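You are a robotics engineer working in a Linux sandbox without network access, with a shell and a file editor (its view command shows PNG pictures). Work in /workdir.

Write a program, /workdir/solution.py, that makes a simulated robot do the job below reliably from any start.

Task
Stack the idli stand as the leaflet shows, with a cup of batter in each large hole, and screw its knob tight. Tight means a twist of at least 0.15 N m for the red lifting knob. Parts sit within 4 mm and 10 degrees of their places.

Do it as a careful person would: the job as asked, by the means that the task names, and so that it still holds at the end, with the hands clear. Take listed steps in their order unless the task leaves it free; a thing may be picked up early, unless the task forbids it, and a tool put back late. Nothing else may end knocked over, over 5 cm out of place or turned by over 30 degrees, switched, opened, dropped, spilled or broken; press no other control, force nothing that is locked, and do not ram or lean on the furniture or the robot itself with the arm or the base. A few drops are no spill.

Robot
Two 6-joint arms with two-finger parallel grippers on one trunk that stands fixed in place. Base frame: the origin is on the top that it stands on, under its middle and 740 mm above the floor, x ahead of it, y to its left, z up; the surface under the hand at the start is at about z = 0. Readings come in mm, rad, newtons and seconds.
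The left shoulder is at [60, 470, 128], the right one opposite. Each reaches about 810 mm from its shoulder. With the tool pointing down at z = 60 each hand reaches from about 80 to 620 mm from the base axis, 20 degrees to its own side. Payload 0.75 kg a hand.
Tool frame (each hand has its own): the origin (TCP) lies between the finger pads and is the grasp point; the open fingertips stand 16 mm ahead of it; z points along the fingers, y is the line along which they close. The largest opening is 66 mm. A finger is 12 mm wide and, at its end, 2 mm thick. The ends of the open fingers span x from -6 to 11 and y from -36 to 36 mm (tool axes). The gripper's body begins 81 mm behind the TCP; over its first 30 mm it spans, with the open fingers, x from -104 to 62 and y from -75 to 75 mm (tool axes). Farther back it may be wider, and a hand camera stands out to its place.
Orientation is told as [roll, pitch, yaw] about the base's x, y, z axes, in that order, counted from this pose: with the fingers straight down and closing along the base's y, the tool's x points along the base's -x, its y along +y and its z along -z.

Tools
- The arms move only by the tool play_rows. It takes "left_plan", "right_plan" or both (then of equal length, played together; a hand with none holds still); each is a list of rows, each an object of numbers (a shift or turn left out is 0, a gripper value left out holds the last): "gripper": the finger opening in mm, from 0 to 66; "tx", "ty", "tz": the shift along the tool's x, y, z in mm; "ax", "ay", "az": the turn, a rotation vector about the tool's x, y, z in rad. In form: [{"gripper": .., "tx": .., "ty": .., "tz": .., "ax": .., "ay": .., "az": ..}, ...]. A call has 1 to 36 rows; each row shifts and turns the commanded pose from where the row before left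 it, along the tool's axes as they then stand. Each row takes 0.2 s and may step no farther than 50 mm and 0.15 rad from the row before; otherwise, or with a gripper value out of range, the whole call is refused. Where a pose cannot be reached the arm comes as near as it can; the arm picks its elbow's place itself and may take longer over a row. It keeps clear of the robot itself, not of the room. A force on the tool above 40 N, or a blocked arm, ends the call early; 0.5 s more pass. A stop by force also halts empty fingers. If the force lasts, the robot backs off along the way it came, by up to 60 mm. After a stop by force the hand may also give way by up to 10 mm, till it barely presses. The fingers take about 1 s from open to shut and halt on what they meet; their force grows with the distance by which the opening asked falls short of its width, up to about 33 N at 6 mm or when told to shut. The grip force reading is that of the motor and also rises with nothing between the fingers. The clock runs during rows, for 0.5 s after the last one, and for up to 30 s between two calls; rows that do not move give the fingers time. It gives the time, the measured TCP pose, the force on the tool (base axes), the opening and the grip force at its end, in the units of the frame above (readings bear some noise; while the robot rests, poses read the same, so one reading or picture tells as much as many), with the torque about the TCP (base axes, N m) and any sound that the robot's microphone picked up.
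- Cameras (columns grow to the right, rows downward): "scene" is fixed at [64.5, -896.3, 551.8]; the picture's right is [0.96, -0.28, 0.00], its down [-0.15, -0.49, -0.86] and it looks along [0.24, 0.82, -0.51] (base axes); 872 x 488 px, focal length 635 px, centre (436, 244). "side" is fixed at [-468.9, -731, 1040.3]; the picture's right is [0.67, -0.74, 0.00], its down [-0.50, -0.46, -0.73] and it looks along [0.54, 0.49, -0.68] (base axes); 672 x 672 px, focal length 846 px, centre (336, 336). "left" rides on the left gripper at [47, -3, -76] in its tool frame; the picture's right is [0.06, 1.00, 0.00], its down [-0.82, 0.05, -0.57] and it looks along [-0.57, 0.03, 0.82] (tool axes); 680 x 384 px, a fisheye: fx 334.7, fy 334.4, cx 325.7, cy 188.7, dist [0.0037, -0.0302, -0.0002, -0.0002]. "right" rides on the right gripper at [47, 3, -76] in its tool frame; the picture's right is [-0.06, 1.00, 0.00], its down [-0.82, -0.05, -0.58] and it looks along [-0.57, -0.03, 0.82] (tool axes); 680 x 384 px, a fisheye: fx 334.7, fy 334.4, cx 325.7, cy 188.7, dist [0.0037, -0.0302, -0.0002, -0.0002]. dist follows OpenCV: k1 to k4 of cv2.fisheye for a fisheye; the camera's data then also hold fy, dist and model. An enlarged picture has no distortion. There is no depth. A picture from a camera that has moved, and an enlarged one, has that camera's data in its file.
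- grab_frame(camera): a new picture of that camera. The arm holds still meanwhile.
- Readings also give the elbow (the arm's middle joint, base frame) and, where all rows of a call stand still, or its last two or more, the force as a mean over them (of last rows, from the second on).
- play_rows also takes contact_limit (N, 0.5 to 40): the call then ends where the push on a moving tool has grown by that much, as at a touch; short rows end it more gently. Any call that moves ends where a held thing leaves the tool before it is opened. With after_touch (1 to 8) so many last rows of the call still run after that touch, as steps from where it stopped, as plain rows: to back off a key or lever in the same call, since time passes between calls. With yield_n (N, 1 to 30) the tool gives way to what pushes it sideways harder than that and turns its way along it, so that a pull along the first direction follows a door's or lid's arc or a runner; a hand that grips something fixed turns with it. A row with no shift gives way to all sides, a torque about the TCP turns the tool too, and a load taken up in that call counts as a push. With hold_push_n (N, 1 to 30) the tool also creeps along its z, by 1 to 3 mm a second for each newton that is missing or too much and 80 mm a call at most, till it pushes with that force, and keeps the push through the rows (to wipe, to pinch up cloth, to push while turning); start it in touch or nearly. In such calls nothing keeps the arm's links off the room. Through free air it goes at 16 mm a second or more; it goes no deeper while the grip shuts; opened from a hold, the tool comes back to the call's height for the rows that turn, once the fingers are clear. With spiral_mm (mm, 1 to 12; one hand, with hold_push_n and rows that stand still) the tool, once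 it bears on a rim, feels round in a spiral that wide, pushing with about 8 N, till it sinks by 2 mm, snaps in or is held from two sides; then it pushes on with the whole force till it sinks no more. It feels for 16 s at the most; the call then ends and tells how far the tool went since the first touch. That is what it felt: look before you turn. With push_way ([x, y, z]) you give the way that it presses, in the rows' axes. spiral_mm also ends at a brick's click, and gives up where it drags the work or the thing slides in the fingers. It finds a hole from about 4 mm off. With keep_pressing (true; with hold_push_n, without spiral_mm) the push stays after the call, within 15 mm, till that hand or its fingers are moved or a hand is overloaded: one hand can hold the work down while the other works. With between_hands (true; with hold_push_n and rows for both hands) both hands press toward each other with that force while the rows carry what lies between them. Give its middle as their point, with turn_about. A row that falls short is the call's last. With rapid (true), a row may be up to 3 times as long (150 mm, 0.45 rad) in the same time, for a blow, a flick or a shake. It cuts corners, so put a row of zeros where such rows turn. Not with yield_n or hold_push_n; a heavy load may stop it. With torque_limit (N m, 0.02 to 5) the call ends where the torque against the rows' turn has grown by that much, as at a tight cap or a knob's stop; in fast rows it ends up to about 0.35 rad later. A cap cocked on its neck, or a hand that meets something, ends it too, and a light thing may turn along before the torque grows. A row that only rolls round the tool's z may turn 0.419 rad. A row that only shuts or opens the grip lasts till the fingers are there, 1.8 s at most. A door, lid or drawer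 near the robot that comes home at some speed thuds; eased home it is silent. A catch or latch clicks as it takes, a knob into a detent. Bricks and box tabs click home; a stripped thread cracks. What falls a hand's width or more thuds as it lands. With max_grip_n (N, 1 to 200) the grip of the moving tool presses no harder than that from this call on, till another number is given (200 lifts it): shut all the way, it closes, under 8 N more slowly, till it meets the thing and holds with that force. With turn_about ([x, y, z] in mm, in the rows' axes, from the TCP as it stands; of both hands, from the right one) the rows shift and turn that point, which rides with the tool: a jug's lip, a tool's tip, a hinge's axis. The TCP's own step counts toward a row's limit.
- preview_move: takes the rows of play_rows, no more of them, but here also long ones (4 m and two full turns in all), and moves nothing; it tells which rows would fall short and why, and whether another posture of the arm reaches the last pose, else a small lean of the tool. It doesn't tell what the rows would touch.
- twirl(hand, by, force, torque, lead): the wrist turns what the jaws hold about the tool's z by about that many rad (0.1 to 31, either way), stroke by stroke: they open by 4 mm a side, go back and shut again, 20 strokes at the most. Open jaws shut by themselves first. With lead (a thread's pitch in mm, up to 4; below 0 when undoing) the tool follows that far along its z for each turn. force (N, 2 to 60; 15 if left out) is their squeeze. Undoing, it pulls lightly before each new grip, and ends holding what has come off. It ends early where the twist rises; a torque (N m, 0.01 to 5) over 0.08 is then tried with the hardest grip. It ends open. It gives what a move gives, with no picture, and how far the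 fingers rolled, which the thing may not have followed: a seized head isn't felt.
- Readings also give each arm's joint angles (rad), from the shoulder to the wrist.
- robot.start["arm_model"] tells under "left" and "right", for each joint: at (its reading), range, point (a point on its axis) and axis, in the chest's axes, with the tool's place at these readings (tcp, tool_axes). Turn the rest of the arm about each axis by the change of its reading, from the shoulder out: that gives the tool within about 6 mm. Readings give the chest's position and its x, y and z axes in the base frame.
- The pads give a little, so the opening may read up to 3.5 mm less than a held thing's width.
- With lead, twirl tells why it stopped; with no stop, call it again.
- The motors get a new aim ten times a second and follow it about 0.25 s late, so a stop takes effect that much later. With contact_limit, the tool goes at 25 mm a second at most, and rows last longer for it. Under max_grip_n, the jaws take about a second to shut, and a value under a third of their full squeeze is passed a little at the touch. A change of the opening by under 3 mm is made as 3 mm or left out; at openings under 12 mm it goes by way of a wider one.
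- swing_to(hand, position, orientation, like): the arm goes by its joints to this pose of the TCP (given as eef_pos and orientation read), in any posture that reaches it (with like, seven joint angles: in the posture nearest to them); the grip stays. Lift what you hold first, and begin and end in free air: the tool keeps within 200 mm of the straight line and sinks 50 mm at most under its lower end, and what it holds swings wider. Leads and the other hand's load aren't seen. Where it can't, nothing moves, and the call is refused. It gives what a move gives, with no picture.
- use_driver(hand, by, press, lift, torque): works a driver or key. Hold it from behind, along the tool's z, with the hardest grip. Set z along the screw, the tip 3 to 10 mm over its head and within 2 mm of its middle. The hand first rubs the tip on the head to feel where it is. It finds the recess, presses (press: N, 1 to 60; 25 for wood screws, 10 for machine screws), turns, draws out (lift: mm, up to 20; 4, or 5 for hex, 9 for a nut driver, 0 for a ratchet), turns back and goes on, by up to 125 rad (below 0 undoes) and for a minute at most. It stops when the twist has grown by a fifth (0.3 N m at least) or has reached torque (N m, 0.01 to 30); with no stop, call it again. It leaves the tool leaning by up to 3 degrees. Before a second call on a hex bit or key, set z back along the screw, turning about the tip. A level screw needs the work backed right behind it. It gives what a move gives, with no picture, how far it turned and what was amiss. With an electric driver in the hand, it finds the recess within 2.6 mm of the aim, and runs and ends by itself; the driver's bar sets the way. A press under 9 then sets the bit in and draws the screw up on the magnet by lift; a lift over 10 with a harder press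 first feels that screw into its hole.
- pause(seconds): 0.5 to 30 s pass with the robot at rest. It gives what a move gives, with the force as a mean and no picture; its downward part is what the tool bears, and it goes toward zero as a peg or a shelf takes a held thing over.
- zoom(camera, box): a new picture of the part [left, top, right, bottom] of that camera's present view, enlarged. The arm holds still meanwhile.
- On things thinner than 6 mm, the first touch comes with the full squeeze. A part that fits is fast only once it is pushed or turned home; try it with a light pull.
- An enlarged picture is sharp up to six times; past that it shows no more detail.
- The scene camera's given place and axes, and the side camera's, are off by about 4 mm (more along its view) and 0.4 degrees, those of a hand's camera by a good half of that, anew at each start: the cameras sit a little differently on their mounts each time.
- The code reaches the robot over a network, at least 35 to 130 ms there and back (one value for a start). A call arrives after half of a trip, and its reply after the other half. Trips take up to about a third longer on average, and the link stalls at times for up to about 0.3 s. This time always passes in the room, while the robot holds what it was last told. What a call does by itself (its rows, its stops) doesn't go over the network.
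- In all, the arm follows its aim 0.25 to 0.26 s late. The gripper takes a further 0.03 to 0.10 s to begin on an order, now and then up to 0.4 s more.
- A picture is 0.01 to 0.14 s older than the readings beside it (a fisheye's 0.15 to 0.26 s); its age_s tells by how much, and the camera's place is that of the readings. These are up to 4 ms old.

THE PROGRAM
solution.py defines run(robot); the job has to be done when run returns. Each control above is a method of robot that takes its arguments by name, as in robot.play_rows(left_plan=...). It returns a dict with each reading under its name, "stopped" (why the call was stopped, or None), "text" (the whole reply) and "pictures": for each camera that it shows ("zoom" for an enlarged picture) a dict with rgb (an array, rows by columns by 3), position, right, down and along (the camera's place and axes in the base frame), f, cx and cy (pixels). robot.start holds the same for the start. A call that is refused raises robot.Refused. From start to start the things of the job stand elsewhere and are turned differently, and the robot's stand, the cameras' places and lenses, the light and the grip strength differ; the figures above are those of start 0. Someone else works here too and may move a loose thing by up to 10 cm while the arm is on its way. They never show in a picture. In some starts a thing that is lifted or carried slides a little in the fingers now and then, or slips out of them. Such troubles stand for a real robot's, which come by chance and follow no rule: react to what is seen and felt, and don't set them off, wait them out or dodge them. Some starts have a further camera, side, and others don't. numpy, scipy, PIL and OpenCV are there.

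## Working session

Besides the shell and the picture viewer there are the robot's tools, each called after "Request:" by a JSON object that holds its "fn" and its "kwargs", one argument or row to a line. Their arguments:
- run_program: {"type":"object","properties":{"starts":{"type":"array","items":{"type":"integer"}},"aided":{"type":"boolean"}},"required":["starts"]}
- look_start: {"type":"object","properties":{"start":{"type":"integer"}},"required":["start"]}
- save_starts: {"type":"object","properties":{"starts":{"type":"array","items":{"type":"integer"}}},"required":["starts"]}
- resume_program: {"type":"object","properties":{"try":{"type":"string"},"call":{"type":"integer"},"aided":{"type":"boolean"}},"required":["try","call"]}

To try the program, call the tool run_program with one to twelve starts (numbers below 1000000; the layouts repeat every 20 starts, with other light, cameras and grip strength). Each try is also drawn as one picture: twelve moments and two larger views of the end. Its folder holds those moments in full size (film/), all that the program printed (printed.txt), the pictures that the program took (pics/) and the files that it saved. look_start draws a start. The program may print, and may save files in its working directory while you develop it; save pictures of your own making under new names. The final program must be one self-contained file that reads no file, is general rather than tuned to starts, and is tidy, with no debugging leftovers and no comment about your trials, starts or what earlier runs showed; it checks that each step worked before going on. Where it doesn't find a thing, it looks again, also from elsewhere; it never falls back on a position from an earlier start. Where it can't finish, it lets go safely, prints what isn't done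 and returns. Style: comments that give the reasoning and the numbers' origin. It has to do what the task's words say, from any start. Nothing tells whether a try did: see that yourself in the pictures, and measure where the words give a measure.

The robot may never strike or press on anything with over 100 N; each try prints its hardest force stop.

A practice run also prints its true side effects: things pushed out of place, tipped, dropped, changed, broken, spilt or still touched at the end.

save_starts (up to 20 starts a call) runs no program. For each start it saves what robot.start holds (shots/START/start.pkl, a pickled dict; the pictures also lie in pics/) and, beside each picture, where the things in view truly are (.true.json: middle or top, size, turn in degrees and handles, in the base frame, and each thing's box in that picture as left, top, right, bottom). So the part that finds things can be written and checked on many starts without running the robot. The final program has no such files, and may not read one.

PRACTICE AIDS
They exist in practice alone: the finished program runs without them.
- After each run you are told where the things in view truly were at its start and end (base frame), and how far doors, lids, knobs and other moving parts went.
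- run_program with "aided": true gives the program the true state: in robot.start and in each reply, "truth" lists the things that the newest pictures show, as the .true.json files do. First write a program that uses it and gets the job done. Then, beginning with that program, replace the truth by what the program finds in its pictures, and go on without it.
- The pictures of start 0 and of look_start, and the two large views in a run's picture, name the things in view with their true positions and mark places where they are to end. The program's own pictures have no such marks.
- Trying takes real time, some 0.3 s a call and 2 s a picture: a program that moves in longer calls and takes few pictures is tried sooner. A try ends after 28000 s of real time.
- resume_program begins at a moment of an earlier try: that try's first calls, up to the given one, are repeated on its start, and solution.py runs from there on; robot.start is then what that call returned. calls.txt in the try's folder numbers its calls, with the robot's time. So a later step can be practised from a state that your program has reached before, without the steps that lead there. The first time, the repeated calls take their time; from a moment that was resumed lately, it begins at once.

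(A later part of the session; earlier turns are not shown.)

```bash
cd /workdir && cat dev/core.py
```

```text
"""Stack the idli stand: cups, spacers and plates in the leaflet's order, then washer and knob.

The arms' readings are off by degrees while the post leaves half a millimetre of play, so the
program first calibrates both arms from hand-camera pictures of the parts, and then looks again
from close by before every grip and every fit. Lengths are in mm, angles in rad.
"""
import itertools

import cv2
import numpy as np
from scipy.sparse.csgraph import dijkstra
from scipy.spatial import ConvexHull
from scipy.spatial.transform import Rotation

UP = np.array([0.0, 0.0, 1.0])
DEG = np.pi / 180


class Stuck(Exception):
    """A step cannot be finished; the message says why."""


class Halted(Exception):
    """The robot ended a move early."""


# ---------------------------------------------------------------- geometry

def rotation(vector):
    return cv2.Rodrigues(np.asarray(vector, float))[0]


def rotation_vector(matrix):
    return Rotation.from_matrix(matrix).as_rotvec()


def pose(point=(0, 0, 0), axes=np.eye(3)):
    result = np.eye(4)
    result[:3, :3], result[:3, 3] = axes, point
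    return result


def level_pose(point, yaw=0.0):
    return pose(point, rotation(UP * yaw))


def inverse(frame):
    return pose(-frame[:3, 3] @ frame[:3, :3], frame[:3, :3].T)


def carry(frame, points):
    """Points given in a frame, expressed in that frame's parent."""
    return np.asarray(points, float) @ frame[:3, :3].T + frame[:3, 3]


def shifted(frame, shift):
    return pose(frame[:3, 3] + shift, frame[:3, :3])


def difference(goal, frame):
    """The shift and the rotation vector (parent's axes) that lead from frame to goal."""
    return np.r_[goal[:3, 3] - frame[:3, 3], rotation_vector(goal[:3, :3] @ frame[:3, :3].T)]


def nudged(frame, step):
    return pose(frame[:3, 3] + step[:3], rotation(step[3:]) @ frame[:3, :3])


def yaw_of(frame):
    return np.arctan2(frame[1, 0], frame[0, 0])


def tilt_of(frame):
    return np.arccos(np.clip(frame[2, 2], -1, 1))


def wrap(angle, period=2 * np.pi):
    return (angle + period / 2) % period - period / 2


def unit(vectors):
    return vectors / (np.linalg.norm(vectors, axis=-1, keepdims=True) + 1e-12)


FINGERS_DOWN = np.diag([-1.0, 1.0, -1.0])
WRIST = np.array([0.0, 0.0, -200.0])  # where the three wrist axes meet, in the tool frame


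def heading(tool):
    """The yaw of a tool, told by its closing line, which stays level whatever the lean."""
    return np.arctan2(-tool[0, 1], tool[1, 1])


def tool_axes(yaw, lean):
    """Fingers down with a level closing line. A negative lean brings the camera over the tips."""
    return rotation(UP * yaw) @ rotation([0, -lean, 0]) @ FINGERS_DOWN


def ring(radius, z, count, centre=(0, 0)):
    """Points on a level circle, each with its direction along the circle (six columns)."""
    angle = (np.arange(count) + 0.3) * 2 * np.pi / count
    cos, sin = np.cos(angle), np.sin(angle)
    return np.c_[centre[0] + radius * cos, centre[1] + radius * sin, z + 0 * cos, -sin, cos, 0 * cos]


def line(start, end, count):
    start, end = np.asarray(start, float), np.asarray(end, float)
    along = (np.arange(count)[:, None] + 0.5) / count
    return np.c_[start + along * (end - start), np.tile(unit(end - start), (count, 1))]


class Solid:
    """A convex body, to tell what it hides from a camera and how near it comes to things."""

    def __init__(self, corners, planes=None):
        self.corners = np.asarray(corners, float)
        self.planes = planes
        if planes is None:
            self.planes = np.unique(ConvexHull(self.corners).equations.round(5), axis=0)

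    @staticmethod
    def box(xs, ys, zs):
        return Solid([(x, y, z) for x in xs for y in ys for z in zs])

    @staticmethod
    def drum(radius, bottom, top):
        # A thin post needs corners all along it, or a hand could pass between its ends unnoticed.
        levels = np.linspace(bottom, top, 2 + int((top - bottom) / (2 * radius)))
        return Solid(np.vstack([ring(radius * 1.02, z, 16)[:, :3] for z in levels]))

    def at(self, frame):
        normals = self.planes[:, :3] @ frame[:3, :3].T
        return Solid(carry(frame, self.corners), np.c_[normals, self.planes[:, 3] - normals @ frame[:3, 3]])

    def distance(self, points):
        """A lower bound of each point's distance; negative inside."""
        return (points @ self.planes[:, :3].T + self.planes[:, 3]).max(1)

    def hides(self, eye, points, margin):
        outside = self.planes[:, :3] @ eye + self.planes[:, 3] - margin
        rate = (points - eye) @ self.planes[:, :3].T
        meet = -outside / np.where(np.abs(rate) < 1e-9, 1e-9, rate)
        enter = np.where(rate < 0, meet, 0).max(1)
        leave = np.where(rate >= 0, meet, 1).min(1)
        return np.maximum(enter, 0) < np.minimum(leave, 1)


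# The hand in its tool frame: the robot's data sheet, and pictures of it for the tapers.
FINGER = np.array([(x, y, 16) for x in (-4, 9) for y in (0, 2)]
                  + [(x, y, -32) for x in (-25, 27) for y in (0, 18)]
                  + [(x, y, -81) for x in (-25, 27) for y in (0, 20)], float)
HAND_BODY = [Solid.box((-32, 32), (-76, 76), (-120, -81)),     # rail
             Solid.box((30, 62), (-14, 14), (-92, -68)),       # camera
             Solid.box((-104, -30), (-23, 23), (-135, -92)),   # bracket
             Solid.box((-35, 35), (-35, 35), (-230, -120))]    # wrist
FINGER_SOLIDS = [Solid(FINGER), Solid(FINGER * [1, -1, 1])]
WIDE_OPEN = 66.0


def fingers(gap):
    return [solid.at(pose([0, side * gap / 2, 0])) for solid, side in zip(FINGER_SOLIDS, (1, -1))]


# ---------------------------------------------------------------- pictures

class Picture:
    """A hand camera's picture, with the joint angles at which it was taken."""

    def __init__(self, data, arm):
        self.arm, self.gap = arm, arm.gap
        self.angles = arm.angles_for(camera_pose(data) @ inverse(arm.mount), arm.angles)
        self.focal = np.array([data['f'], data.get('fy', data['f'])])
        self.fisheye = data['dist'] if data.get('model') == 'fisheye' else None
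        # Whole pictures count from a pixel's corner, enlarged ones from its middle.
        self.centre = np.array([data['cx'], data['cy']], float) - 0.5 * (self.fisheye is not None)
        self.rgb = data['rgb']
        self.size = np.array(self.rgb.shape[1::-1])
        # The square root evens out the contrast of edges in dark and in bright parts.
        self.image = cv2.GaussianBlur(np.sqrt(self.rgb.astype(np.float32) * 255), (0, 0), 0.9)

    @property
    def tool(self):
        return self.arm.true_tool(self.angles)

    @property
    def camera(self):
        return self.tool @ self.arm.true_mount()

    def project(self, points):
        """Pixels of points that are given in the camera's frame."""
        if self.fisheye is None:
            return points[..., :2] / np.maximum(points[..., 2:], 1e-3) * self.focal + self.centre
        off_axis = np.hypot(points[..., 0], points[..., 1]) + 1e-9
        angle = np.arctan2(off_axis, points[..., 2])
        bent = angle * np.polyval([*self.fisheye[::-1], 1], np.minimum(angle, 1.3) ** 2)
        return points[..., :2] * (bent / off_axis)[..., None] * self.focal + self.centre

    def shows(self, points, solids=(), margin=2.0):
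        """Which points (camera frame) are in the picture, and behind neither a finger nor a solid."""
        pixels = self.project(points)
        seen = (points[:, 2] > 0.5 * np.linalg.norm(points, axis=1))  # the fisheye is black past 60 degrees
        seen &= ((pixels > 3) & (pixels < self.size - 4)).all(1)
        to_camera = inverse(self.arm.true_mount())
        for finger in fingers(self.gap):
            seen[seen] = ~finger.at(to_camera).hides(np.zeros(3), points[seen], margin)
        if solids:
            to_camera = inverse(self.camera)
            for solid in solids:
                seen[seen] = ~solid.at(to_camera).hides(np.zeros(3), points[seen], 0.0)
        return seen

    def sample(self, pixels, image=None):
        pixels = pixels.astype(np.float32)
        return cv2.remap(self.image if image is None else image, pixels[..., 0], pixels[..., 1],
                         cv2.INTER_LINEAR, borderMode=cv2.BORDER_REPLICATE)

    def colours(self, points, solids=()):
        """The colours at points (base frame), and which of the points the picture shows."""
        points = carry(inverse(self.camera), points)
        return self.sample(self.project(points)[None], self.rgb)[0].astype(float), self.shows(points, solids)

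    def edge_offsets(self, pixels, normals, reach):
        """How far along each normal the likeliest edge lies, and its contrast."""
        step = max(0.5, reach / 16)
        offsets = np.arange(-reach - 2 * step, reach + 2.01 * step, step)
        profile = self.sample(pixels[:, None] + offsets[None, :, None] * normals[:, None])
        slope = np.linalg.norm(profile[:, 2:] - profile[:, :-2], axis=-1) / np.sqrt(2 * step)
        offsets, inner = offsets[1:-1], slope[:, 1:-1]
        peaks = (inner >= slope[:, :-2]) & (inner > slope[:, 2:])
        merit = peaks * np.minimum(inner, 25) * np.exp(-(offsets[1:-1] / reach) ** 2)
        row, best = np.arange(len(pixels)), merit.argmax(1) + 1
        before, peak, after = (slope[row, best + k] for k in (-1, 0, 1))
        fraction = np.clip(0.5 * (before - after) / np.minimum(before - 2 * peak + after, -1e-6), -1, 1)
        return offsets[best] + fraction * step, peak * (merit.max(1) > 0)

    def fit(self, outline, guess, spread, reach, solids=()):
        """Move an outline from its guessed pose (base frame) onto the picture's edges.

        outline(eye) gives points and directions in the thing's frame; spread is how far the guess
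        may be off (shift and turn, base axes); reach is how far edges are sought at first, in mm.
        """
        camera = self.camera
        start = frame = inverse(camera) @ guess
        to_camera = np.kron(np.eye(2), camera[:3, :3].T)
        prior = to_camera @ np.diag(1 / np.square(spread, dtype=float)) @ to_camera.T
        widest = max(3.0, reach * self.focal[0] / np.linalg.norm(frame[:3, 3]))
        for width in [*np.geomspace(widest, 2.5, 6), 2.0]:
            model = outline(inverse(frame)[:3, 3])
            total = len(model)
            model = model[self.shows(carry(frame, model[:, :3]), solids)]
            if len(model) < 12:
                return None
            points = carry(frame, model[:, :3])
            pixels = self.project(points)
            along = unit(self.project(points + 0.05 * model[:, 3:] @ frame[:3, :3].T) - pixels)
            normals = np.c_[-along[:, 1], along[:, 0]]
            offsets, contrast = self.edge_offsets(pixels, normals, width)
            targets = pixels + offsets[:, None] * normals
            slopes = np.stack([((self.project(points + 0.01 * axis) - pixels) * normals).sum(1) / 0.01
                               for axis in np.eye(3)], 1)
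            jacobian = np.c_[slopes, np.cross(points - frame[:3, 3], slopes)]
            for _ in range(4):
                miss = ((targets - self.project(carry(frame, model[:, :3]))) * normals).sum(1)
                # Grain gives slopes of up to about 3; wrong edges are damped by their distance.
                weight = np.clip((contrast - 2) / 8, 0, 1) / (1 + (miss / (0.35 * width)) ** 2) ** 2
                information = jacobian.T @ (jacobian * weight[:, None])
                pull = jacobian.T @ (miss * weight) + prior @ difference(start, frame)
                frame = nudged(frame, np.linalg.solve(information + prior, pull))
        hits = np.count_nonzero((np.abs(miss) < 1.2) & (contrast > 3))
        return Sighting(self, frame, information, hits / len(model), hits / total)

    def from_above(self, z, centre, half, grain):
        """The plane at height z as seen from straight above: colours, what is valid, and places."""
        steps = np.arange(-half, half + grain, grain)
        places = np.stack([*np.meshgrid(centre[0] + steps, centre[1] + steps), np.full((len(steps),) * 2, z)], -1)
        points = carry(inverse(self.camera), places)
        sparse = points[::3, ::3]
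        valid = self.shows(sparse.reshape(-1, 3)).reshape(sparse.shape[:2]).repeat(3, 0).repeat(3, 1)
        return self.sample(self.project(points)), valid[:len(steps), :len(steps)], places

    def matches(self, outline, z, centre, half, grain, yaws=(0.0,), least=0.25):
        """Level poses at which edges run as the outline's do, the best first."""
        size = np.abs(outline[:, :2]).max() + 2 * grain
        image, valid, places = self.from_above(z, centre, half + size, grain)
        dx, dy = (cv2.Sobel(image, cv2.CV_32F, *order) / 8 for order in ((1, 0), (0, 1)))
        xx, yy, xy = (dx * dx).sum(2), (dy * dy).sum(2), (dx * dy).sum(2)
        # Doubled edge angles: it does not matter which side of an edge is the brighter one.
        field = np.dstack([xx - yy, 2 * xy]) * (valid / (xx + yy + 30))[..., None]
        field = cv2.GaussianBlur(field.astype(np.float32), (0, 0), 1.0)
        middle = int(size / grain)
        scores = []
        for yaw in yaws:
            turn = rotation(UP * yaw)
            cells = np.round(outline[:, :3] @ turn.T / grain).astype(int) + middle
            along = outline[:, 3:] @ turn.T
            doubled = 2 * np.arctan2(along[:, 0], -along[:, 1])
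            template = np.zeros((2 * middle + 1, 2 * middle + 1, 2), np.float32)
            np.add.at(template, (cells[:, 1], cells[:, 0]), np.c_[np.cos(doubled), np.sin(doubled)])
            scores.append(cv2.matchTemplate(field, template, cv2.TM_CCORR) / len(outline))
        best, which = np.max(scores, 0), np.argmax(scores, 0)
        peaks = (best >= cv2.dilate(best, np.ones((middle | 1,) * 2, np.uint8))) & (best > least)
        cells = sorted(zip(*np.nonzero(peaks)), key=lambda cell: -best[cell])
        return [level_pose(places[row + middle, column + middle], yaws[which[row, column]])
                for row, column in cells]


def camera_pose(data):
    axes = Rotation.from_matrix(np.array([data['right'], data['down'], data['along']]).T).as_matrix()
    return pose(data['position'], axes)


class Sighting:
    """A thing's pose in a camera's frame. match is the share of the outline in view that lay on
    edges, cover the share of the whole outline."""

    def __init__(self, picture, frame, information, match, cover):
        self.arm, self.angles = picture.arm, picture.angles
        self.frame, self.information, self.match, self.cover = frame, information, match, cover

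    @property
    def in_tool(self):
        return self.arm.true_mount() @ self.frame

    @property
    def in_base(self):
        return self.arm.true_tool(self.angles) @ self.in_tool

    def at_height(self, z):
        """Where the line of sight to the thing's origin meets the given height."""
        eye = (self.arm.true_tool(self.angles) @ self.arm.true_mount())[:3, 3]
        sight = self.in_base[:3, 3] - eye
< truncated lines 332-391 >
... wrist and hand."""
        tool, axes, pivots, _ = self.chain(angles)
        masses = ((2, pivots[2], 0.6), (3, pivots[4], 0.5), (6, carry(tool, [-10, 0, -110]), 0.6))
        return np.array([sum(-0.00981 * mass * np.cross(point - pivots[joint], UP) @ axes[joint]
                             for beyond, point, mass in masses if beyond > joint) for joint in range(1, 5)])

    def true_chain(self, angles, torques=None):
        errors = self.errors
        torques = self.gravity_torques(angles) if torques is None else torques
        turn = rotation(errors[9:12])
        base = pose(errors[6:9] + self.shoulder - turn @ self.shoulder, turn)
        return self.chain(angles + errors[:6] + np.r_[0, errors[18:22] * torques, 0], base, errors[22:])

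    def true_tool(self, angles):
        return self.true_chain(angles)[0]

    def true_mount(self):
        return self.mount @ pose(self.errors[12:15], rotation(self.errors[15:18]))

    @property
    def tool(self):
        return self.true_tool(self.angles)

    def sensitivity(self, angles, torques, seen):
        """The base-frame pose of something seen by the camera, and how each error moves it."""
        tool, axes, pivots, links = self.true_chain(angles, torques)
        camera = tool @ self.true_mount()
        frame = camera @ seen

        def turns(about, through):
            return np.c_[np.cross(about, frame[:3, 3] - through), about]

        def shifts(along):
            return np.c_[along, np.zeros((3, 3))]

        joints, camera_axes = turns(axes, pivots), camera[:3, :3].T
        return frame, camera, np.vstack([joints, shifts(np.eye(3)), turns(np.eye(3), self.shoulder),
                                         shifts(camera_axes), turns(camera_axes, camera[:3, 3]),
                                         joints[1:5] * torques[:, None], shifts(links)]).T

    def angles_for(self, goal, angles, chain=None):
        """Newton's method from the given angles; by the readings' geometry unless a chain is given."""
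        scale = np.r_[1, 1, 1, 200, 200, 200]
        for _ in range(25):
            tool, axes, pivots, _ = (chain or self.chain)(angles)
            miss = difference(goal, tool) * scale
            if np.abs(miss).max() < 0.01:
                break
            jacobian = np.c_[np.cross(axes, tool[:3, 3] - pivots), axes].T * scale[:, None]
            step = np.linalg.solve(jacobian.T @ jacobian + 4 * np.eye(6), jacobian.T @ miss)
            angles = angles + step / max(1, np.abs(step).max() / 0.5)
            angles[2] = max(angles[2], self.limits[2, 0])
        return angles

    def strain(self, tool):
        """How far the wrist is from the shoulder, and how far the hand is turned from straight out."""
        wrist = carry(tool, WRIST) - self.shoulder
        return np.linalg.norm(wrist), abs(wrap(heading(tool) - np.arctan2(wrist[1], wrist[0])))

    def is_easy(self, tool):
        """A quick test of reach, with room for corrections: the arm is 606 mm long, the hand turns 175 degrees."""
        stretch, twist = self.strain(tool)
        return 150 < stretch < 595 and twist < 165 * DEG

    def reach(self, goal, angles=None):
        """The angles that put the true tool at goal, or None if a joint would come near its end."""
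        wrist = carry(goal, WRIST) - self.shoulder
        if np.linalg.norm(wrist) > 603:
            return None
        if angles is None:
            side = self.axes[0, 2]
            angles = np.array([side * np.arctan2(wrist[1], wrist[0]), 0, 1.5, 0, 1.4, 0])
            angles[5] = wrap(angles[0] - side * heading(goal))
            angles = self.angles_for(goal, angles)
            angles[5] = wrap(angles[5])
        torques = self.gravity_torques(angles)
        angles = self.angles_for(goal, angles, lambda trial: self.true_chain(trial, torques))
        inside = (angles > self.limits[:, 0] + 0.06).all() and (angles < self.limits[:, 1] - 0.06).all()
        there = np.abs(difference(goal, self.true_chain(angles, torques)[0])).max() < 0.05
        return angles if inside and there else None

    def lag(self, angles, push):
        """How far the command is ahead of joints at these angles."""
        load = np.r_[0, self.gravity_torques(angles), 0]
        return push * (self.PLAY + self.PLAY_PER_LOAD * np.abs(load)) - self.SAG * load

    def anchor(self):
        """Rows count from the commanded pose, which no reading tells: set it, without moving the arm."""
        self.aim, self.push = self.angles + self.lag(self.angles, 0), np.zeros(6)
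        command = self.chain(self.aim)[0]
        orientation = Rotation.from_matrix(command[:3, :3] @ FINGERS_DOWN).as_euler('xyz')
        self.read(self.robot.swing_to(hand=self.name, position=command[:3, 3].tolist(), orientation=orientation.tolist(),
                                      like=np.insert(self.angles, 2, 0).tolist()))

    def follow(self, path, gripper=None, rest=2, **options):
        """Play a list of joint angles, the command leading each joint by what it will lag."""
        if self.aim is None:
            self.anchor()
        started = before = self.angles
        command, push, rows = self.chain(self.aim)[0], self.push, []
        unforeseen = self.aim - started - self.lag(started, push)
        for angles in path:
            step = angles - before
            pushed = np.clip(push + step / 0.0004, -1, 1)
            # What a joint lagged beyond the model holds while it goes on; a contact's push ends when it turns back.
            unforeseen = np.where((step * unforeseen < 0) & (pushed != push), np.clip(unforeseen, -0.003, 0.003), unforeseen)
            push, before = pushed, angles
            self.aim = angles + self.lag(angles, push) + unforeseen
            goal = self.chain(self.aim)[0]
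            rows.append(dict(zip(('tx', 'ty', 'tz', 'ax', 'ay', 'az'), difference(inverse(command) @ goal, np.eye(4)).tolist())))
            command = goal
        rows += [{'tx': 0.0} for _ in range(rest)]
        if gripper is not None:
            rows[0]['gripper'] = float(gripper)
        self.push = push
        reply = self.robot.play_rows(**{self.name + '_plan': rows}, **options)
        self.read(reply)
        if reply['stopped']:
            self.aim = None
            raise Halted(reply['stopped'])

    def way(self, start, goal):
        """The poses between two poses, by share of the way.

        The wrist goes round the shoulder and the hand never turns through the gap in its range,
        so the whole way is in reach if its ends are. The turn about the vertical is kept apart
        from the change of lean, which leaves a held thing level.
        """
        def polar(tool):
            x, y, _ = carry(tool, WRIST) - self.shoulder
            bearing = np.arctan2(y, x)
            return np.array([np.hypot(x, y), bearing, tool[2, 3], bearing + wrap(heading(tool) - bearing)])

        first, change = polar(start), polar(goal) - polar(start)
        rest = rotation_vector(start[:3, :3].T @ rotation(-UP * change[3]) @ goal[:3, :3])

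        def at(share):
            radius, bearing, z, _ = first + share * change
            axes = rotation(UP * change[3] * share) @ start[:3, :3] @ rotation(rest * share)
            x, y, _ = self.shoulder + radius * np.array([np.cos(bearing), np.sin(bearing), 0]) - axes @ WRIST
            return pose([x, y, z], axes)
        return at

    def line_to(self, goal, pace=30.0, **options):
        """Move the true tool to goal, at most pace mm a row, easing in and out."""
        if self.reach(goal) is None:
            raise Stuck(f'the {self.name} hand cannot reach {goal[:3, 3].round()}')
        at = self.way(self.tool, goal)
        steps = np.array([difference(at(share + 0.1), at(share)) for share in np.arange(10) / 10])
        # A row may turn 0.15 rad, of which the joints' play can take up a fifth.
        rows = 10 * max(np.linalg.norm(steps[:, :3], axis=1).max() / pace, np.linalg.norm(steps[:, 3:], axis=1).max() / 0.11)
        count = max(int(np.ceil(rows)), 1)
        # A long soft end keeps the joints from swinging past.
        ramp = np.ones(min(count, 3) + 1)
        speeds = np.convolve(np.convolve(np.ones(count), ramp), ramp[1:])
        shares = np.cumsum(speeds) / speeds.sum()
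        for part in np.array_split(shares, len(shares) // 34 + 1):
            angles, path = self.angles, []
            for share in part:
                angles = self.angles_for(at(share), angles, self.true_chain)
                path.append(angles)
            self.follow(path, **options)

    def settle(self, goal, point=(0, 0, 0), within=0.3, height_within=0.8):
        """Work off what friction left, till a point of the tool frame is where goal would put it.

        The big joints stick and jump by a millimetre; the wrist moves the tips three times as
        finely, so the last of the level error is left to it.
        """
        target = carry(goal, point)
        for _ in range(9):
            tool, axes, pivots, _ = self.true_chain(self.angles)
            here = carry(tool, point)
            miss = target - here
            if np.hypot(*miss[:2]) < within and abs(miss[2]) < height_within:
                return True
            step = np.zeros(6)
            step[3:5] = np.linalg.solve(np.cross(axes[3:5], here - pivots[3:5])[:, :2].T, miss[:2])
            turned = self.true_tool(self.angles + step)
            if (np.linalg.norm(difference(goal, turned)[3:]) > 0.8 * DEG
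                    or abs(target[2] - carry(turned, point)[2]) > height_within):
                step = self.angles_for(goal, self.angles, self.true_chain) - self.angles
            step[np.abs(step) < 0.0004] = 0
            self.follow([self.angles + step], rest=1)
        return False

    def put(self, goal, pace=10.0, point=(0, 0, 0), within=0.6, height_within=1.0):
        self.line_to(goal, pace)
        return self.settle(goal, point, within, height_within)

    def grip(self, gap, force=None):
        options = {} if force is None else {'max_grip_n': force}
        self.follow([], gripper=gap, rest=2, **options)
        self.follow([], rest=2)

    def look(self):
        return Picture(self.robot.grab_frame(camera=self.name)['pictures'][self.name], self)

    def look_closely(self, point, across):
        """An enlarged picture of about so many mm round a point (base frame)."""
        whole = self.whole_picture
        point = carry(inverse(self.tool @ self.true_mount()), point)
        half = np.clip(across / 2 * whole.focal[0] / np.linalg.norm(point), 57, 180)  # 57: six times
        middle = np.clip(whole.project(point), half, whole.size - half)
        box = [int(value) for value in np.r_[middle - half, middle + half]]
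        return Picture(self.robot.zoom(camera=self.name, box=box)['pictures']['zoom'], self)


# ---------------------------------------------------------------- calibration

class Mark:
    """A level thing that stands still, as a landmark: x, y, z and yaw of its frame."""

    def __init__(self, point, yaw=0.0, height_spread=0.2):
        self.state = np.r_[point, yaw].astype(float)
        self.height, self.height_spread = point[2], height_spread

    @property
    def point(self):
        return self.state[:3].copy()

    @property
    def frame(self):
        return level_pose(self.state[:3], self.state[3])


class Calibration:
    """Finds the arms' errors and the landmarks' places that best explain all sightings."""

    def __init__(self, arms):
        self.arms, self.records, self.slots, self.covariance = arms, [], {}, None

    @staticmethod
    def record(sighting, mark, whole):
        """A plate's whole pose, or only the line of sight to a small round thing, with its weights."""
        frame = sighting.frame
        if whole:
            quarters = round((mark.state[3] - yaw_of(sighting.in_base)) / (np.pi / 2))
            frame = frame @ level_pose((0, 0, 0), quarters * np.pi / 2)
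            # Neighbouring edge points err alike, hence the factor; the floor is what the arm model misses.
            spread = (6 * np.linalg.inv(sighting.information + 1e-3 * np.eye(6))
                      + np.diag([0.25 ** 2] * 3 + [0.0015 ** 2] * 3))
            weights = np.linalg.inv(np.linalg.cholesky(spread))
        else:
            across = np.linalg.svd(frame[None, :3, 3])[2][1:]
            weights = np.c_[across, np.zeros((2, 3))] / (0.3 + 0.002 * np.linalg.norm(frame[:3, 3]))
        return sighting.arm, sighting.angles, sighting.arm.gravity_torques(sighting.angles), frame, weights, mark

    def add(self, sighting, mark, whole=True):
        self.records.append(self.record(sighting, mark, whole))

    def linearised(self, arm, angles, torques, seen, weights, mark):
        frame, camera, effects = arm.sensitivity(angles, torques, seen)
        weights = weights @ np.kron(np.eye(2), camera[:3, :3].T)
        jacobian = weights @ np.c_[effects, -np.eye(6)[:, [0, 1, 2, 5]]]
        return weights @ difference(mark.frame, frame), jacobian, np.r_[self.slots[arm], self.slots[mark]]

    def surprise(self, sighting, mark):
        """By how many standard deviations a plate is seen away from where it should be."""
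        if mark not in self.slots:
            return 0.0
        miss, jacobian, where = self.linearised(*self.record(sighting, mark, True))
        spread = np.eye(6) + jacobian @ self.covariance[np.ix_(where, where)] @ jacobian.T
        return np.sqrt(miss @ np.linalg.solve(spread, miss) / 6)

    def solve(self, rounds=2):
        marks = list(dict.fromkeys(record[-1] for record in self.records))
        size = len(Arm.ERROR_SIZES)
        self.slots = {arm: np.arange(size) + size * index for index, arm in enumerate(self.arms)}
        self.slots.update({mark: np.arange(4) + size * len(self.arms) + 4 * index for index, mark in enumerate(marks)})
        stiffness = 1 / np.concatenate([Arm.ERROR_SIZES] * len(self.arms)
                                       + [[300, 300, mark.height_spread, 3] for mark in marks]) ** 2
        for turn in range(rounds):
            normal = np.diag(stiffness)
            pull = stiffness * np.concatenate([-arm.errors for arm in self.arms]
                                              + [[0, 0, mark.height - mark.state[2], 0] for mark in marks])
            for record in self.records:
                miss, jacobian, where = self.linearised(*record)
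                # Only the last round discounts outliers: before it everything may be far off.
                trust = 1 / (1 + np.mean(miss ** 2) / 6) if turn == rounds - 1 else 1
                normal[np.ix_(where, where)] += trust * jacobian.T @ jacobian
                pull[where] += trust * jacobian.T @ miss
            self.covariance = np.linalg.inv(normal)
            step = self.covariance @ pull
            for arm in self.arms:
                arm.errors = arm.errors + step[self.slots[arm]]
            for mark in marks:
                mark.state = mark.state + step[self.slots[mark]]
```

```bash
cd /workdir && sed -n 325,395p dev/core.py
```

```text
    def in_base(self):
        return self.arm.true_tool(self.angles) @ self.in_tool

    def at_height(self, z):
        """Where the line of sight to the thing's origin meets the given height."""
        eye = (self.arm.true_tool(self.angles) @ self.arm.true_mount())[:3, 3]
        sight = self.in_base[:3, 3] - eye
        return eye + sight * (z - eye[2]) / sight[2]


# ---------------------------------------------------------------- arms

class Arm:
    """One arm: its true geometry (as far as calibrated) and its moves."""

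    # Sizes to expect of the errors: six joint zeros, the mount's shift and tilt, the camera's shift
    # and tilt, four joints' give under gravity (rad per N m) and three link lengths.
    ERROR_SIZES = np.r_[0.02, 0.02, 0.02, 0.06, 0.06, 0.06, [6.0] * 3, [0.01] * 3, [2.0] * 3, [0.004] * 3,
                        0.002, 0.003, 0.015, 0.015, [0.7] * 3]
    # A joint hangs below its command under its load, and friction, which grows with the load, keeps it
    # behind. In rad, and rad per N m; fitted to the commands and readings of slow moves.
    SAG = np.array([0, 0.0026, 0.0018, 0.015, 0.015, 0])
    PLAY = np.array([0.004, 0.0005, 0.0015, 0.0025, 0.0025, 0.004])
    PLAY_PER_LOAD = np.array([0, 0.0019, 0.002, 0, 0, 0])

    def __init__(self, robot, name):
        self.robot, self.name = robot, name
        model, joints = robot.start['arm_model'][name], [0, 1, 3, 4, 5, 6]  # the third joint is a dummy
        chest = np.array(robot.start['chest position'])
        self.zero = np.array(model['at'])[joints]
        self.limits = np.array(model['range'])[joints]
        self.pivots = np.array(model['point'])[joints] + chest
        self.axes = unit(np.array(model['axis'])[joints])
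        self.home = pose(model['tcp'] + chest, Rotation.from_matrix(np.array(model['tool_axes']).T).as_matrix())
        self.shoulder = self.pivots[1]
        self.errors = np.zeros(len(self.ERROR_SIZES))
        self.aim = None  # the joint angles of the commanded pose, while that is known
        self.push = np.zeros(6)  # how hard each joint leans on its friction, from -1 to 1
        self.read(robot.start)
        self.mount = inverse(self.read_pose) @ camera_pose(robot.start['pictures'][name])
        self.whole_picture = Picture(robot.start['pictures'][name], self)

    def read(self, reply):
        name = self.name
        self.reply = reply
        axes = Rotation.from_euler('xyz', reply[name + '_orientation']).as_matrix() @ FINGERS_DOWN
        self.read_pose = pose(reply[name + '_eef_pos'], axes)
        # The pose is read ten times finer than the joint angles, so these are worked out from it.
        self.angles = self.angles_for(self.read_pose, np.array(reply[name + '_joint angles'])[[0, 1, 3, 4, 5, 6]])
        self.gap = reply[name + '_finger_gap']

    def chain(self, angles, frame=np.eye(4), stretch=(0, 0, 0)):
        """The tool's pose, the joints' axes and points on them, and the three long links' directions."""
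        axes, pivots, links = [], [], []
        for joint in range(6):
            axis, pivot = self.axes[joint], self.pivots[joint]
            axes.append(frame[:3, :3] @ axis)
            pivots.append(carry(frame, pivot))
            turn = rotation(axis * (angles[joint] - self.zero[joint]))
            frame = frame @ pose(pivot - turn @ pivot, turn)
            if joint in (1, 2, 4):
                links.append(frame[:3, :3] @ unit(self.pivots[joint + 1] - pivot))
                frame = shifted(frame, links[-1] * stretch[len(links) - 1])
        return frame @ self.home, np.array(axes), np.array(pivots), np.array(links)

    def gravity_torques(self, angles):
        """Rough torques (N m) on the four joints that carry weight: masses at elbow, wrist and hand."""
        tool, axes, pivots, _ = self.chain(angles)
        masses = ((2, pivots[2], 0.6), (3, pivots[4], 0.5), (6, carry(tool, [-10, 0, -110]), 0.6))
        return np.array([sum(-0.00981 * mass * np.cross(point - pivots[joint], UP) @ axes[joint]
                             for beyond, point, mass in masses if beyond > joint) for joint in range(1, 5)])
```

```bash
cd /workdir && cat dev/parts.py dev/scene.py
```

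```text
# ---------------------------------------------------------------- the parts

# Sizes were measured in calibrated pictures. Each part's frame lies in the middle of its top face
# (a plate's in that of its sheet).
TRAY_FLOOR = 4.0
HOLES = 36.06 * np.array([(1, 1, 0), (-1, 1, 0), (-1, -1, 0), (1, -1, 0)], float)
SHEET, HUB_RADIUS, HUB_TOP = 3.0, 10.0, 14.0
TIER = 44.0                    # sheet, hub and spacer
SHOULDER, TIP = 128.0, 140.0   # over the base's sheet: where the square post ends, and the stud
STAND_SHEET = 24.0             # over the table
CUP_BAND = 12.0                # the straight part of a cup, which stays above its plate


class Kind:
    """A round part: its size, its outline as a camera sees it, and its colour."""

    spread = np.array([6, 6, 0.05, 0.001, 0.001, 0.001])  # too small to tell height and tilt from afar

    def __init__(self, name, height, profile, bore=0.0, tint=None, rest=None):
        """profile lists radius and depth of the walls from the top down, as far as they make sharp edges."""
        self.name, self.height, self.bore, self.tint = name, height, bore, tint
        self.radius, self.walls = np.max(profile, 0)
        self.rest = TRAY_FLOOR + height if rest is None else rest  # the frame's height on a tray
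        self.top = np.vstack([ring(profile[0][0], 0, 48)] + ([ring(bore, 0, 16)] if bore else []))
        self.skin = np.vstack([ring(radius, -depth, 48)[:, :3] for radius, depth in profile])
        self.solid = Solid.drum(self.radius, -height, 0)

    def outline(self, eye):
        """The edges seen from eye: the silhouette, the bore, and what shows of the bore's lower end."""
        if not self.walls:
            return self.top

        def on_top(points):
            return eye[:2] + (points[:, :2] - eye[:2]) * eye[2] / (eye[2] - points[:, 2:3])

        hull = self.skin[cv2.convexHull(on_top(self.skin).astype(np.float32), returnPoints=False)[:, 0]]
        hull = np.vstack([hull, hull[:1]])
        length = np.r_[0, np.cumsum(np.linalg.norm(np.diff(on_top(hull), axis=0), axis=1))]
        points = np.stack([np.interp(np.linspace(0, length[-1], 129), length, column) for column in hull.T], 1)
        lower = ring(self.bore, -self.height, 32)
        return np.vstack([np.c_[points[1::2], unit(points[2::2] - points[:-1:2])], self.top[48:],
                          lower[np.linalg.norm(on_top(lower), axis=1) < self.bore - 0.3]])

    def candidates(self, picture, z, centre, half):
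        """Rough poses: patches of the part's colour and size, or edges like its top's."""
        grain = max(0.7, self.radius / 10)
        if self.tint is None:
            return picture.matches(self.top, z, centre, half, grain, least=0.2)
        sunk = self.walls / 2
        image, valid, places = picture.from_above(z - sunk, centre, half + 2 * self.radius, grain)
        tint = self.tint(image ** 2 / 255).astype(np.float32)

        def mean(radius):
            width = radius / grain
            weight = cv2.GaussianBlur(valid.astype(np.float32), (0, 0), width)
            return cv2.GaussianBlur(tint * valid, (0, 0), width) / (weight + 1e-6)

        score = (mean(0.5 * self.radius) - mean(1.2 * self.radius)) * valid
        peaks = (score >= cv2.dilate(score, np.ones((int(2 * self.radius / grain) | 1,) * 2, np.uint8))) & (score > 0.1)
        middles = [places[cell] for cell in sorted(zip(*np.nonzero(peaks)), key=lambda cell: -score[cell])]
        # Seen at a slant, the strongest colour may lie anywhere from a wall's foot to its top.
        eye = picture.camera[:3, 3]
        return [level_pose(np.r_[(eye + (middle - eye) * (eye[2] - z + depth) / (eye[2] - middle[2]))[:2], z])
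                for middle in middles for depth in np.unique(self.walls * np.array([0.15, 0.5, 0.85]))]

    def has_colour(self, picture, frame, solids=()):
        if self.tint is None:
            return True
        inner = np.vstack([ring(0.6 * self.radius, -share * self.walls, 8)[:, :3] for share in (0, 0.3, 0.6, 0.9)])
        colours, shown = picture.colours(carry(frame, inner), solids)
        return shown.sum() >= 8 and np.median(self.tint(colours[shown])) > 0.5

    def find(self, picture, z, centre, half, solids=()):
        """Sightings of such parts standing at height z within half of centre, the best first."""
        eye, found = picture.camera[:3, 3], []
        for guess in self.candidates(picture, z, centre, half)[:30]:
            # At more than 50 degrees from the vertical, parts hide each other and the trays glare.
            if unit(eye - guess[:3, 3])[2] < 0.64 or not self.has_colour(picture, guess, solids):
                continue
            seen = picture.fit(self.outline, guess, self.spread, self.radius ** 0.45, solids)
            if seen and seen.match > 0.7 and seen.cover > 0.45 and self.has_colour(picture, seen.in_base, solids):
                found.append(seen)
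        found.sort(key=lambda seen: -seen.cover * seen.match)
        return [seen for index, seen in enumerate(found)
                if all(np.linalg.norm(seen.frame[:3, 3] - other.frame[:3, 3]) > self.radius for other in found[:index])]


def paleness(rgb):
    """Batter is bright in all three colours; trays, wood and shaded steel are not."""
    return np.clip((rgb.min(-1) - 70) / 80, 0, 1)


def blackness(rgb):
    return np.clip((105 - rgb.max(-1)) / 60, 0, 1)


def redness(rgb):
    """The knob has over twice as much red as green; the wood has at most 1.6 times."""
    return np.clip(rgb[..., 0] / (rgb[..., 1] + 10) - 1.3, 0, 1)


class PlateKind(Kind):
    spread = np.array([20, 20, 15, 0.08, 0.08, 0.1])  # its outline tells its whole pose

    def __init__(self):
        super().__init__('plate', SHEET, [(88.0, 0)])
        small = [ring(2.8, 0, 10, np.array(way) * radius)
                 for way in ((1, 0), (0, 1), (-1, 0), (0, -1)) for radius in (56, 70)]
        self.top = np.vstack([ring(25.4, 0, 48, hole) for hole in HOLES] + small + [ring(self.radius, 2, 96)])

    def candidates(self, picture, z, centre, half):
        return picture.matches(self.top, z, centre, half, 2.0, np.arange(0, 90, 6) * DEG, 0.12)[:4]


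PLATE = PlateKind()
CUP = Kind('cup', 30.0, [(28.8, 0)], tint=paleness)  # its walls mirror what is round them
SPACER = Kind('spacer', 27.0, [(10.0, 0), (10.0, 27)], 6.25, blackness)
WASHER = Kind('washer', 2.0, [(13.0, 0)], 3.6, rest=14.0)  # it lies on a pedestal
KNOB = Kind('knob', 20.0, [(14.2, 0), (15.0, 11), (13.7, 17.5)], tint=redness)

# ---------------------------------------------------------------- what is where

HUB = Solid.drum(HUB_RADIUS, 0, HUB_TOP)
POST = Solid.drum(5.7, 0, TIP)  # as wide as the square's diagonal
TABLE = Solid.box((-500, 1200), (-1000, 1000), (-50, TRAY_FLOOR))
# The robot's own feet on the table: the trunk's at the origin and the arms' under the shoulders.
ROBOT_FEET = [Solid.drum(60, 0, 130)] + [Solid.drum(90, 0, 140).at(pose([60, y, 0])) for y in (470, -470)]


class Part:
    """A part and its pose: in the base frame, in the stand's when stacked, in the tool's when held."""

    def __init__(self, kind, frame):
        self.kind, self.frame = kind, frame

    @property
    def point(self):
        return self.frame[:3, 3].copy()

    def solids(self, parent=np.eye(4)):
        return [solid.at(parent @ self.frame) for solid in [self.kind.solid] + [HUB] * (self.kind is PLATE)]


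class Scene:
    """The things on the table as last seen, and how the hands get round them."""

    def __init__(self, arms):
        self.arms = arms
        self.loose, self.stacked = [], [Part(PLATE, np.eye(4))]
        self.stand = None
        self.held = {arm: [] for arm in arms}  # solids in the tool frame
        # Until the parts are found: everything lower than the post, with 25 mm for the arms' errors.
        self.unknown = [Solid.box((120, 700), (-700, 700), (0, STAND_SHEET + TIP + 25))]
        self.fence_off_leaflet(470, 0)

    def fence_off_leaflet(self, foot_x, middle_y):
        """The leaflet stands behind the parts; it is under 400 mm wide and leans back by over 15 degrees."""
        self.leaflet = Solid([(x + 0.27 * z, middle_y + y, z)
                              for x in (foot_x, foot_x + 200) for y in (-220, 220) for z in (0, 330)])

    def things(self, without=()):
        solids = [solid for part in self.loose if part not in without for solid in part.solids()]
        if self.stand is not None and self not in without:
            solids += [solid for part in self.stacked if part not in without for solid in part.solids(self.stand)]
            solids += [POST.at(self.stand)] * (POST not in without)
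        return solids

    def obstacles(self, arm, without=()):
        others = [solid.at(other.tool) for other in self.arms if other is not arm
                  for solid in HAND_BODY + fingers(other.gap)]
        fixed = self.unknown + ROBOT_FEET + [self.leaflet] + [TABLE] * (TABLE not in without)
        return self.things(without) + others + fixed

    @staticmethod
    def clearance(tool, hand, obstacles):
        """The least distance between solids that ride on the tool and the obstacles."""
        corners = carry(tool, np.vstack([solid.corners for solid in hand]))
        distances = [solid.distance(corners).min() for solid in obstacles]
        near = [solid.corners for solid, distance in zip(obstacles, distances) if distance < 110]
        if near:
            points = carry(inverse(tool), np.vstack(near))
            distances += [solid.distance(points).min() for solid in hand]
        return min(distances)

    def best_pose(self, arm, options, obstacles, room=3.0):
        """Of (cost, poses) options, the poses that the arm reaches with the most room to spare."""
        hand, rated = HAND_BODY + fingers(WIDE_OPEN), []
        for cost, poses in options:
            if all(arm.is_easy(tool) for tool in poses):
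                stretch, twist = np.max([arm.strain(tool) for tool in poses], 0)
                free = min(self.clearance(tool, hand, obstacles) for tool in poses)
                # In mm of room: more than 15 gains nothing; the ends of the arm's ranges cost a little.
                strain = max(stretch - 560, 0) / 8 + max(twist / DEG - 140, 0) / 6
                rated.append((cost + strain - min(free, 15), free, poses))
        for _, free, poses in sorted(rated, key=lambda option: option[0]):
            if free > room and all(arm.reach(tool) is not None for tool in poses):
                return poses
        return None

    def route(self, arm, goal, without=()):
        """The shortest clear way to goal, by poses above and round its two ends."""
        hand, obstacles = HAND_BODY + fingers(arm.gap) + self.held[arm], self.obstacles(arm, without)
        ends = [arm.tool, goal]
        # The way keeps 12 mm from everything, except that it may narrow toward an end that is closer.
        margins = [min(self.clearance(tool, hand, obstacles) - 1.5, 12) for tool in ends]

        def is_clear(tool):
            aside = [np.linalg.norm(difference(end, tool) * [1, 1, 0, 100, 100, 100]) for end in ends]
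            wanted = min(12, *(margin + 0.1 * distance for margin, distance in zip(margins, aside)))
            return (np.linalg.norm(carry(tool, WRIST) - arm.shoulder) < 598.5
                    and self.clearance(tool, hand, obstacles) >= wanted)

        def is_open(first, second):
            at, span = arm.way(first, second), difference(second, first)
            shares = np.linspace(0, 1, 3 + int(np.linalg.norm(span[:3]) / 10 + np.linalg.norm(span[3:]) / 0.07))
            return all(is_clear(at(share)) for offset in (2, 0, 3, 1) for share in shares[1:-1][offset::4])

        if is_open(*ends):
            return [goal]
        shifts = [UP * z for z in (15, 30, 50, 80, 120, 170)]
        shifts += [point for radius, z in ((35, 0), (80, 0), (80, 40), (150, 0), (150, 90)) for point in ring(radius, z, 10)[:, :3]]
        nodes = ends + [tool for tool in (shifted(end, shift) for end in ends for shift in shifts)
                        if is_clear(tool) and arm.is_easy(tool)]
        points = np.array([tool[:3, 3] for tool in nodes])
        lengths = 40 + np.linalg.norm((points[:, None] - points) * [1, 1, 1.5], axis=2)
        checked = set()
        while True:  # legs are checked only once they lie on the shortest way that is left
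            total, previous = dijkstra(lengths, indices=0, return_predecessors=True)
            if np.isinf(total[1]):
                raise Stuck(f'the {arm.name} hand finds no clear way to {goal[:3, 3].round()}')
            order = [1]
            while order[0] != 0:
                order.insert(0, previous[order[0]])
            for leg in zip(order, order[1:]):
                if leg not in checked and not is_open(nodes[leg[0]], nodes[leg[1]]):
                    lengths[leg] = lengths[leg[::-1]] = 0  # no leg
                    break
                checked.add(leg)
            else:
                return [nodes[index] for index in order[1:]]

    def travel(self, arm, goal, pace=30.0, without=()):
        for tool in self.route(arm, goal, without):
            arm.line_to(tool, pace)

    def viewpoint(self, arm, point, distance, turns, leans):
        """A pose from which the camera sees point in the band of its picture that the fingers leave free."""
        sight = np.array([-np.sin(18 * DEG), 0, np.cos(18 * DEG)])
        bearing = np.arctan2(*(point - arm.shoulder)[1::-1])
        options = []
        for rank, (lean, turn) in enumerate(itertools.product(leans, turns)):
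            axes = tool_axes(bearing + turn * DEG, lean * DEG)
            options.append((20 * rank, [pose(point - axes @ (distance * sight + arm.mount[:3, 3]), axes)]))
        poses = self.best_pose(arm, options, self.obstacles(arm), room=12)
        return poses and poses[0]
```

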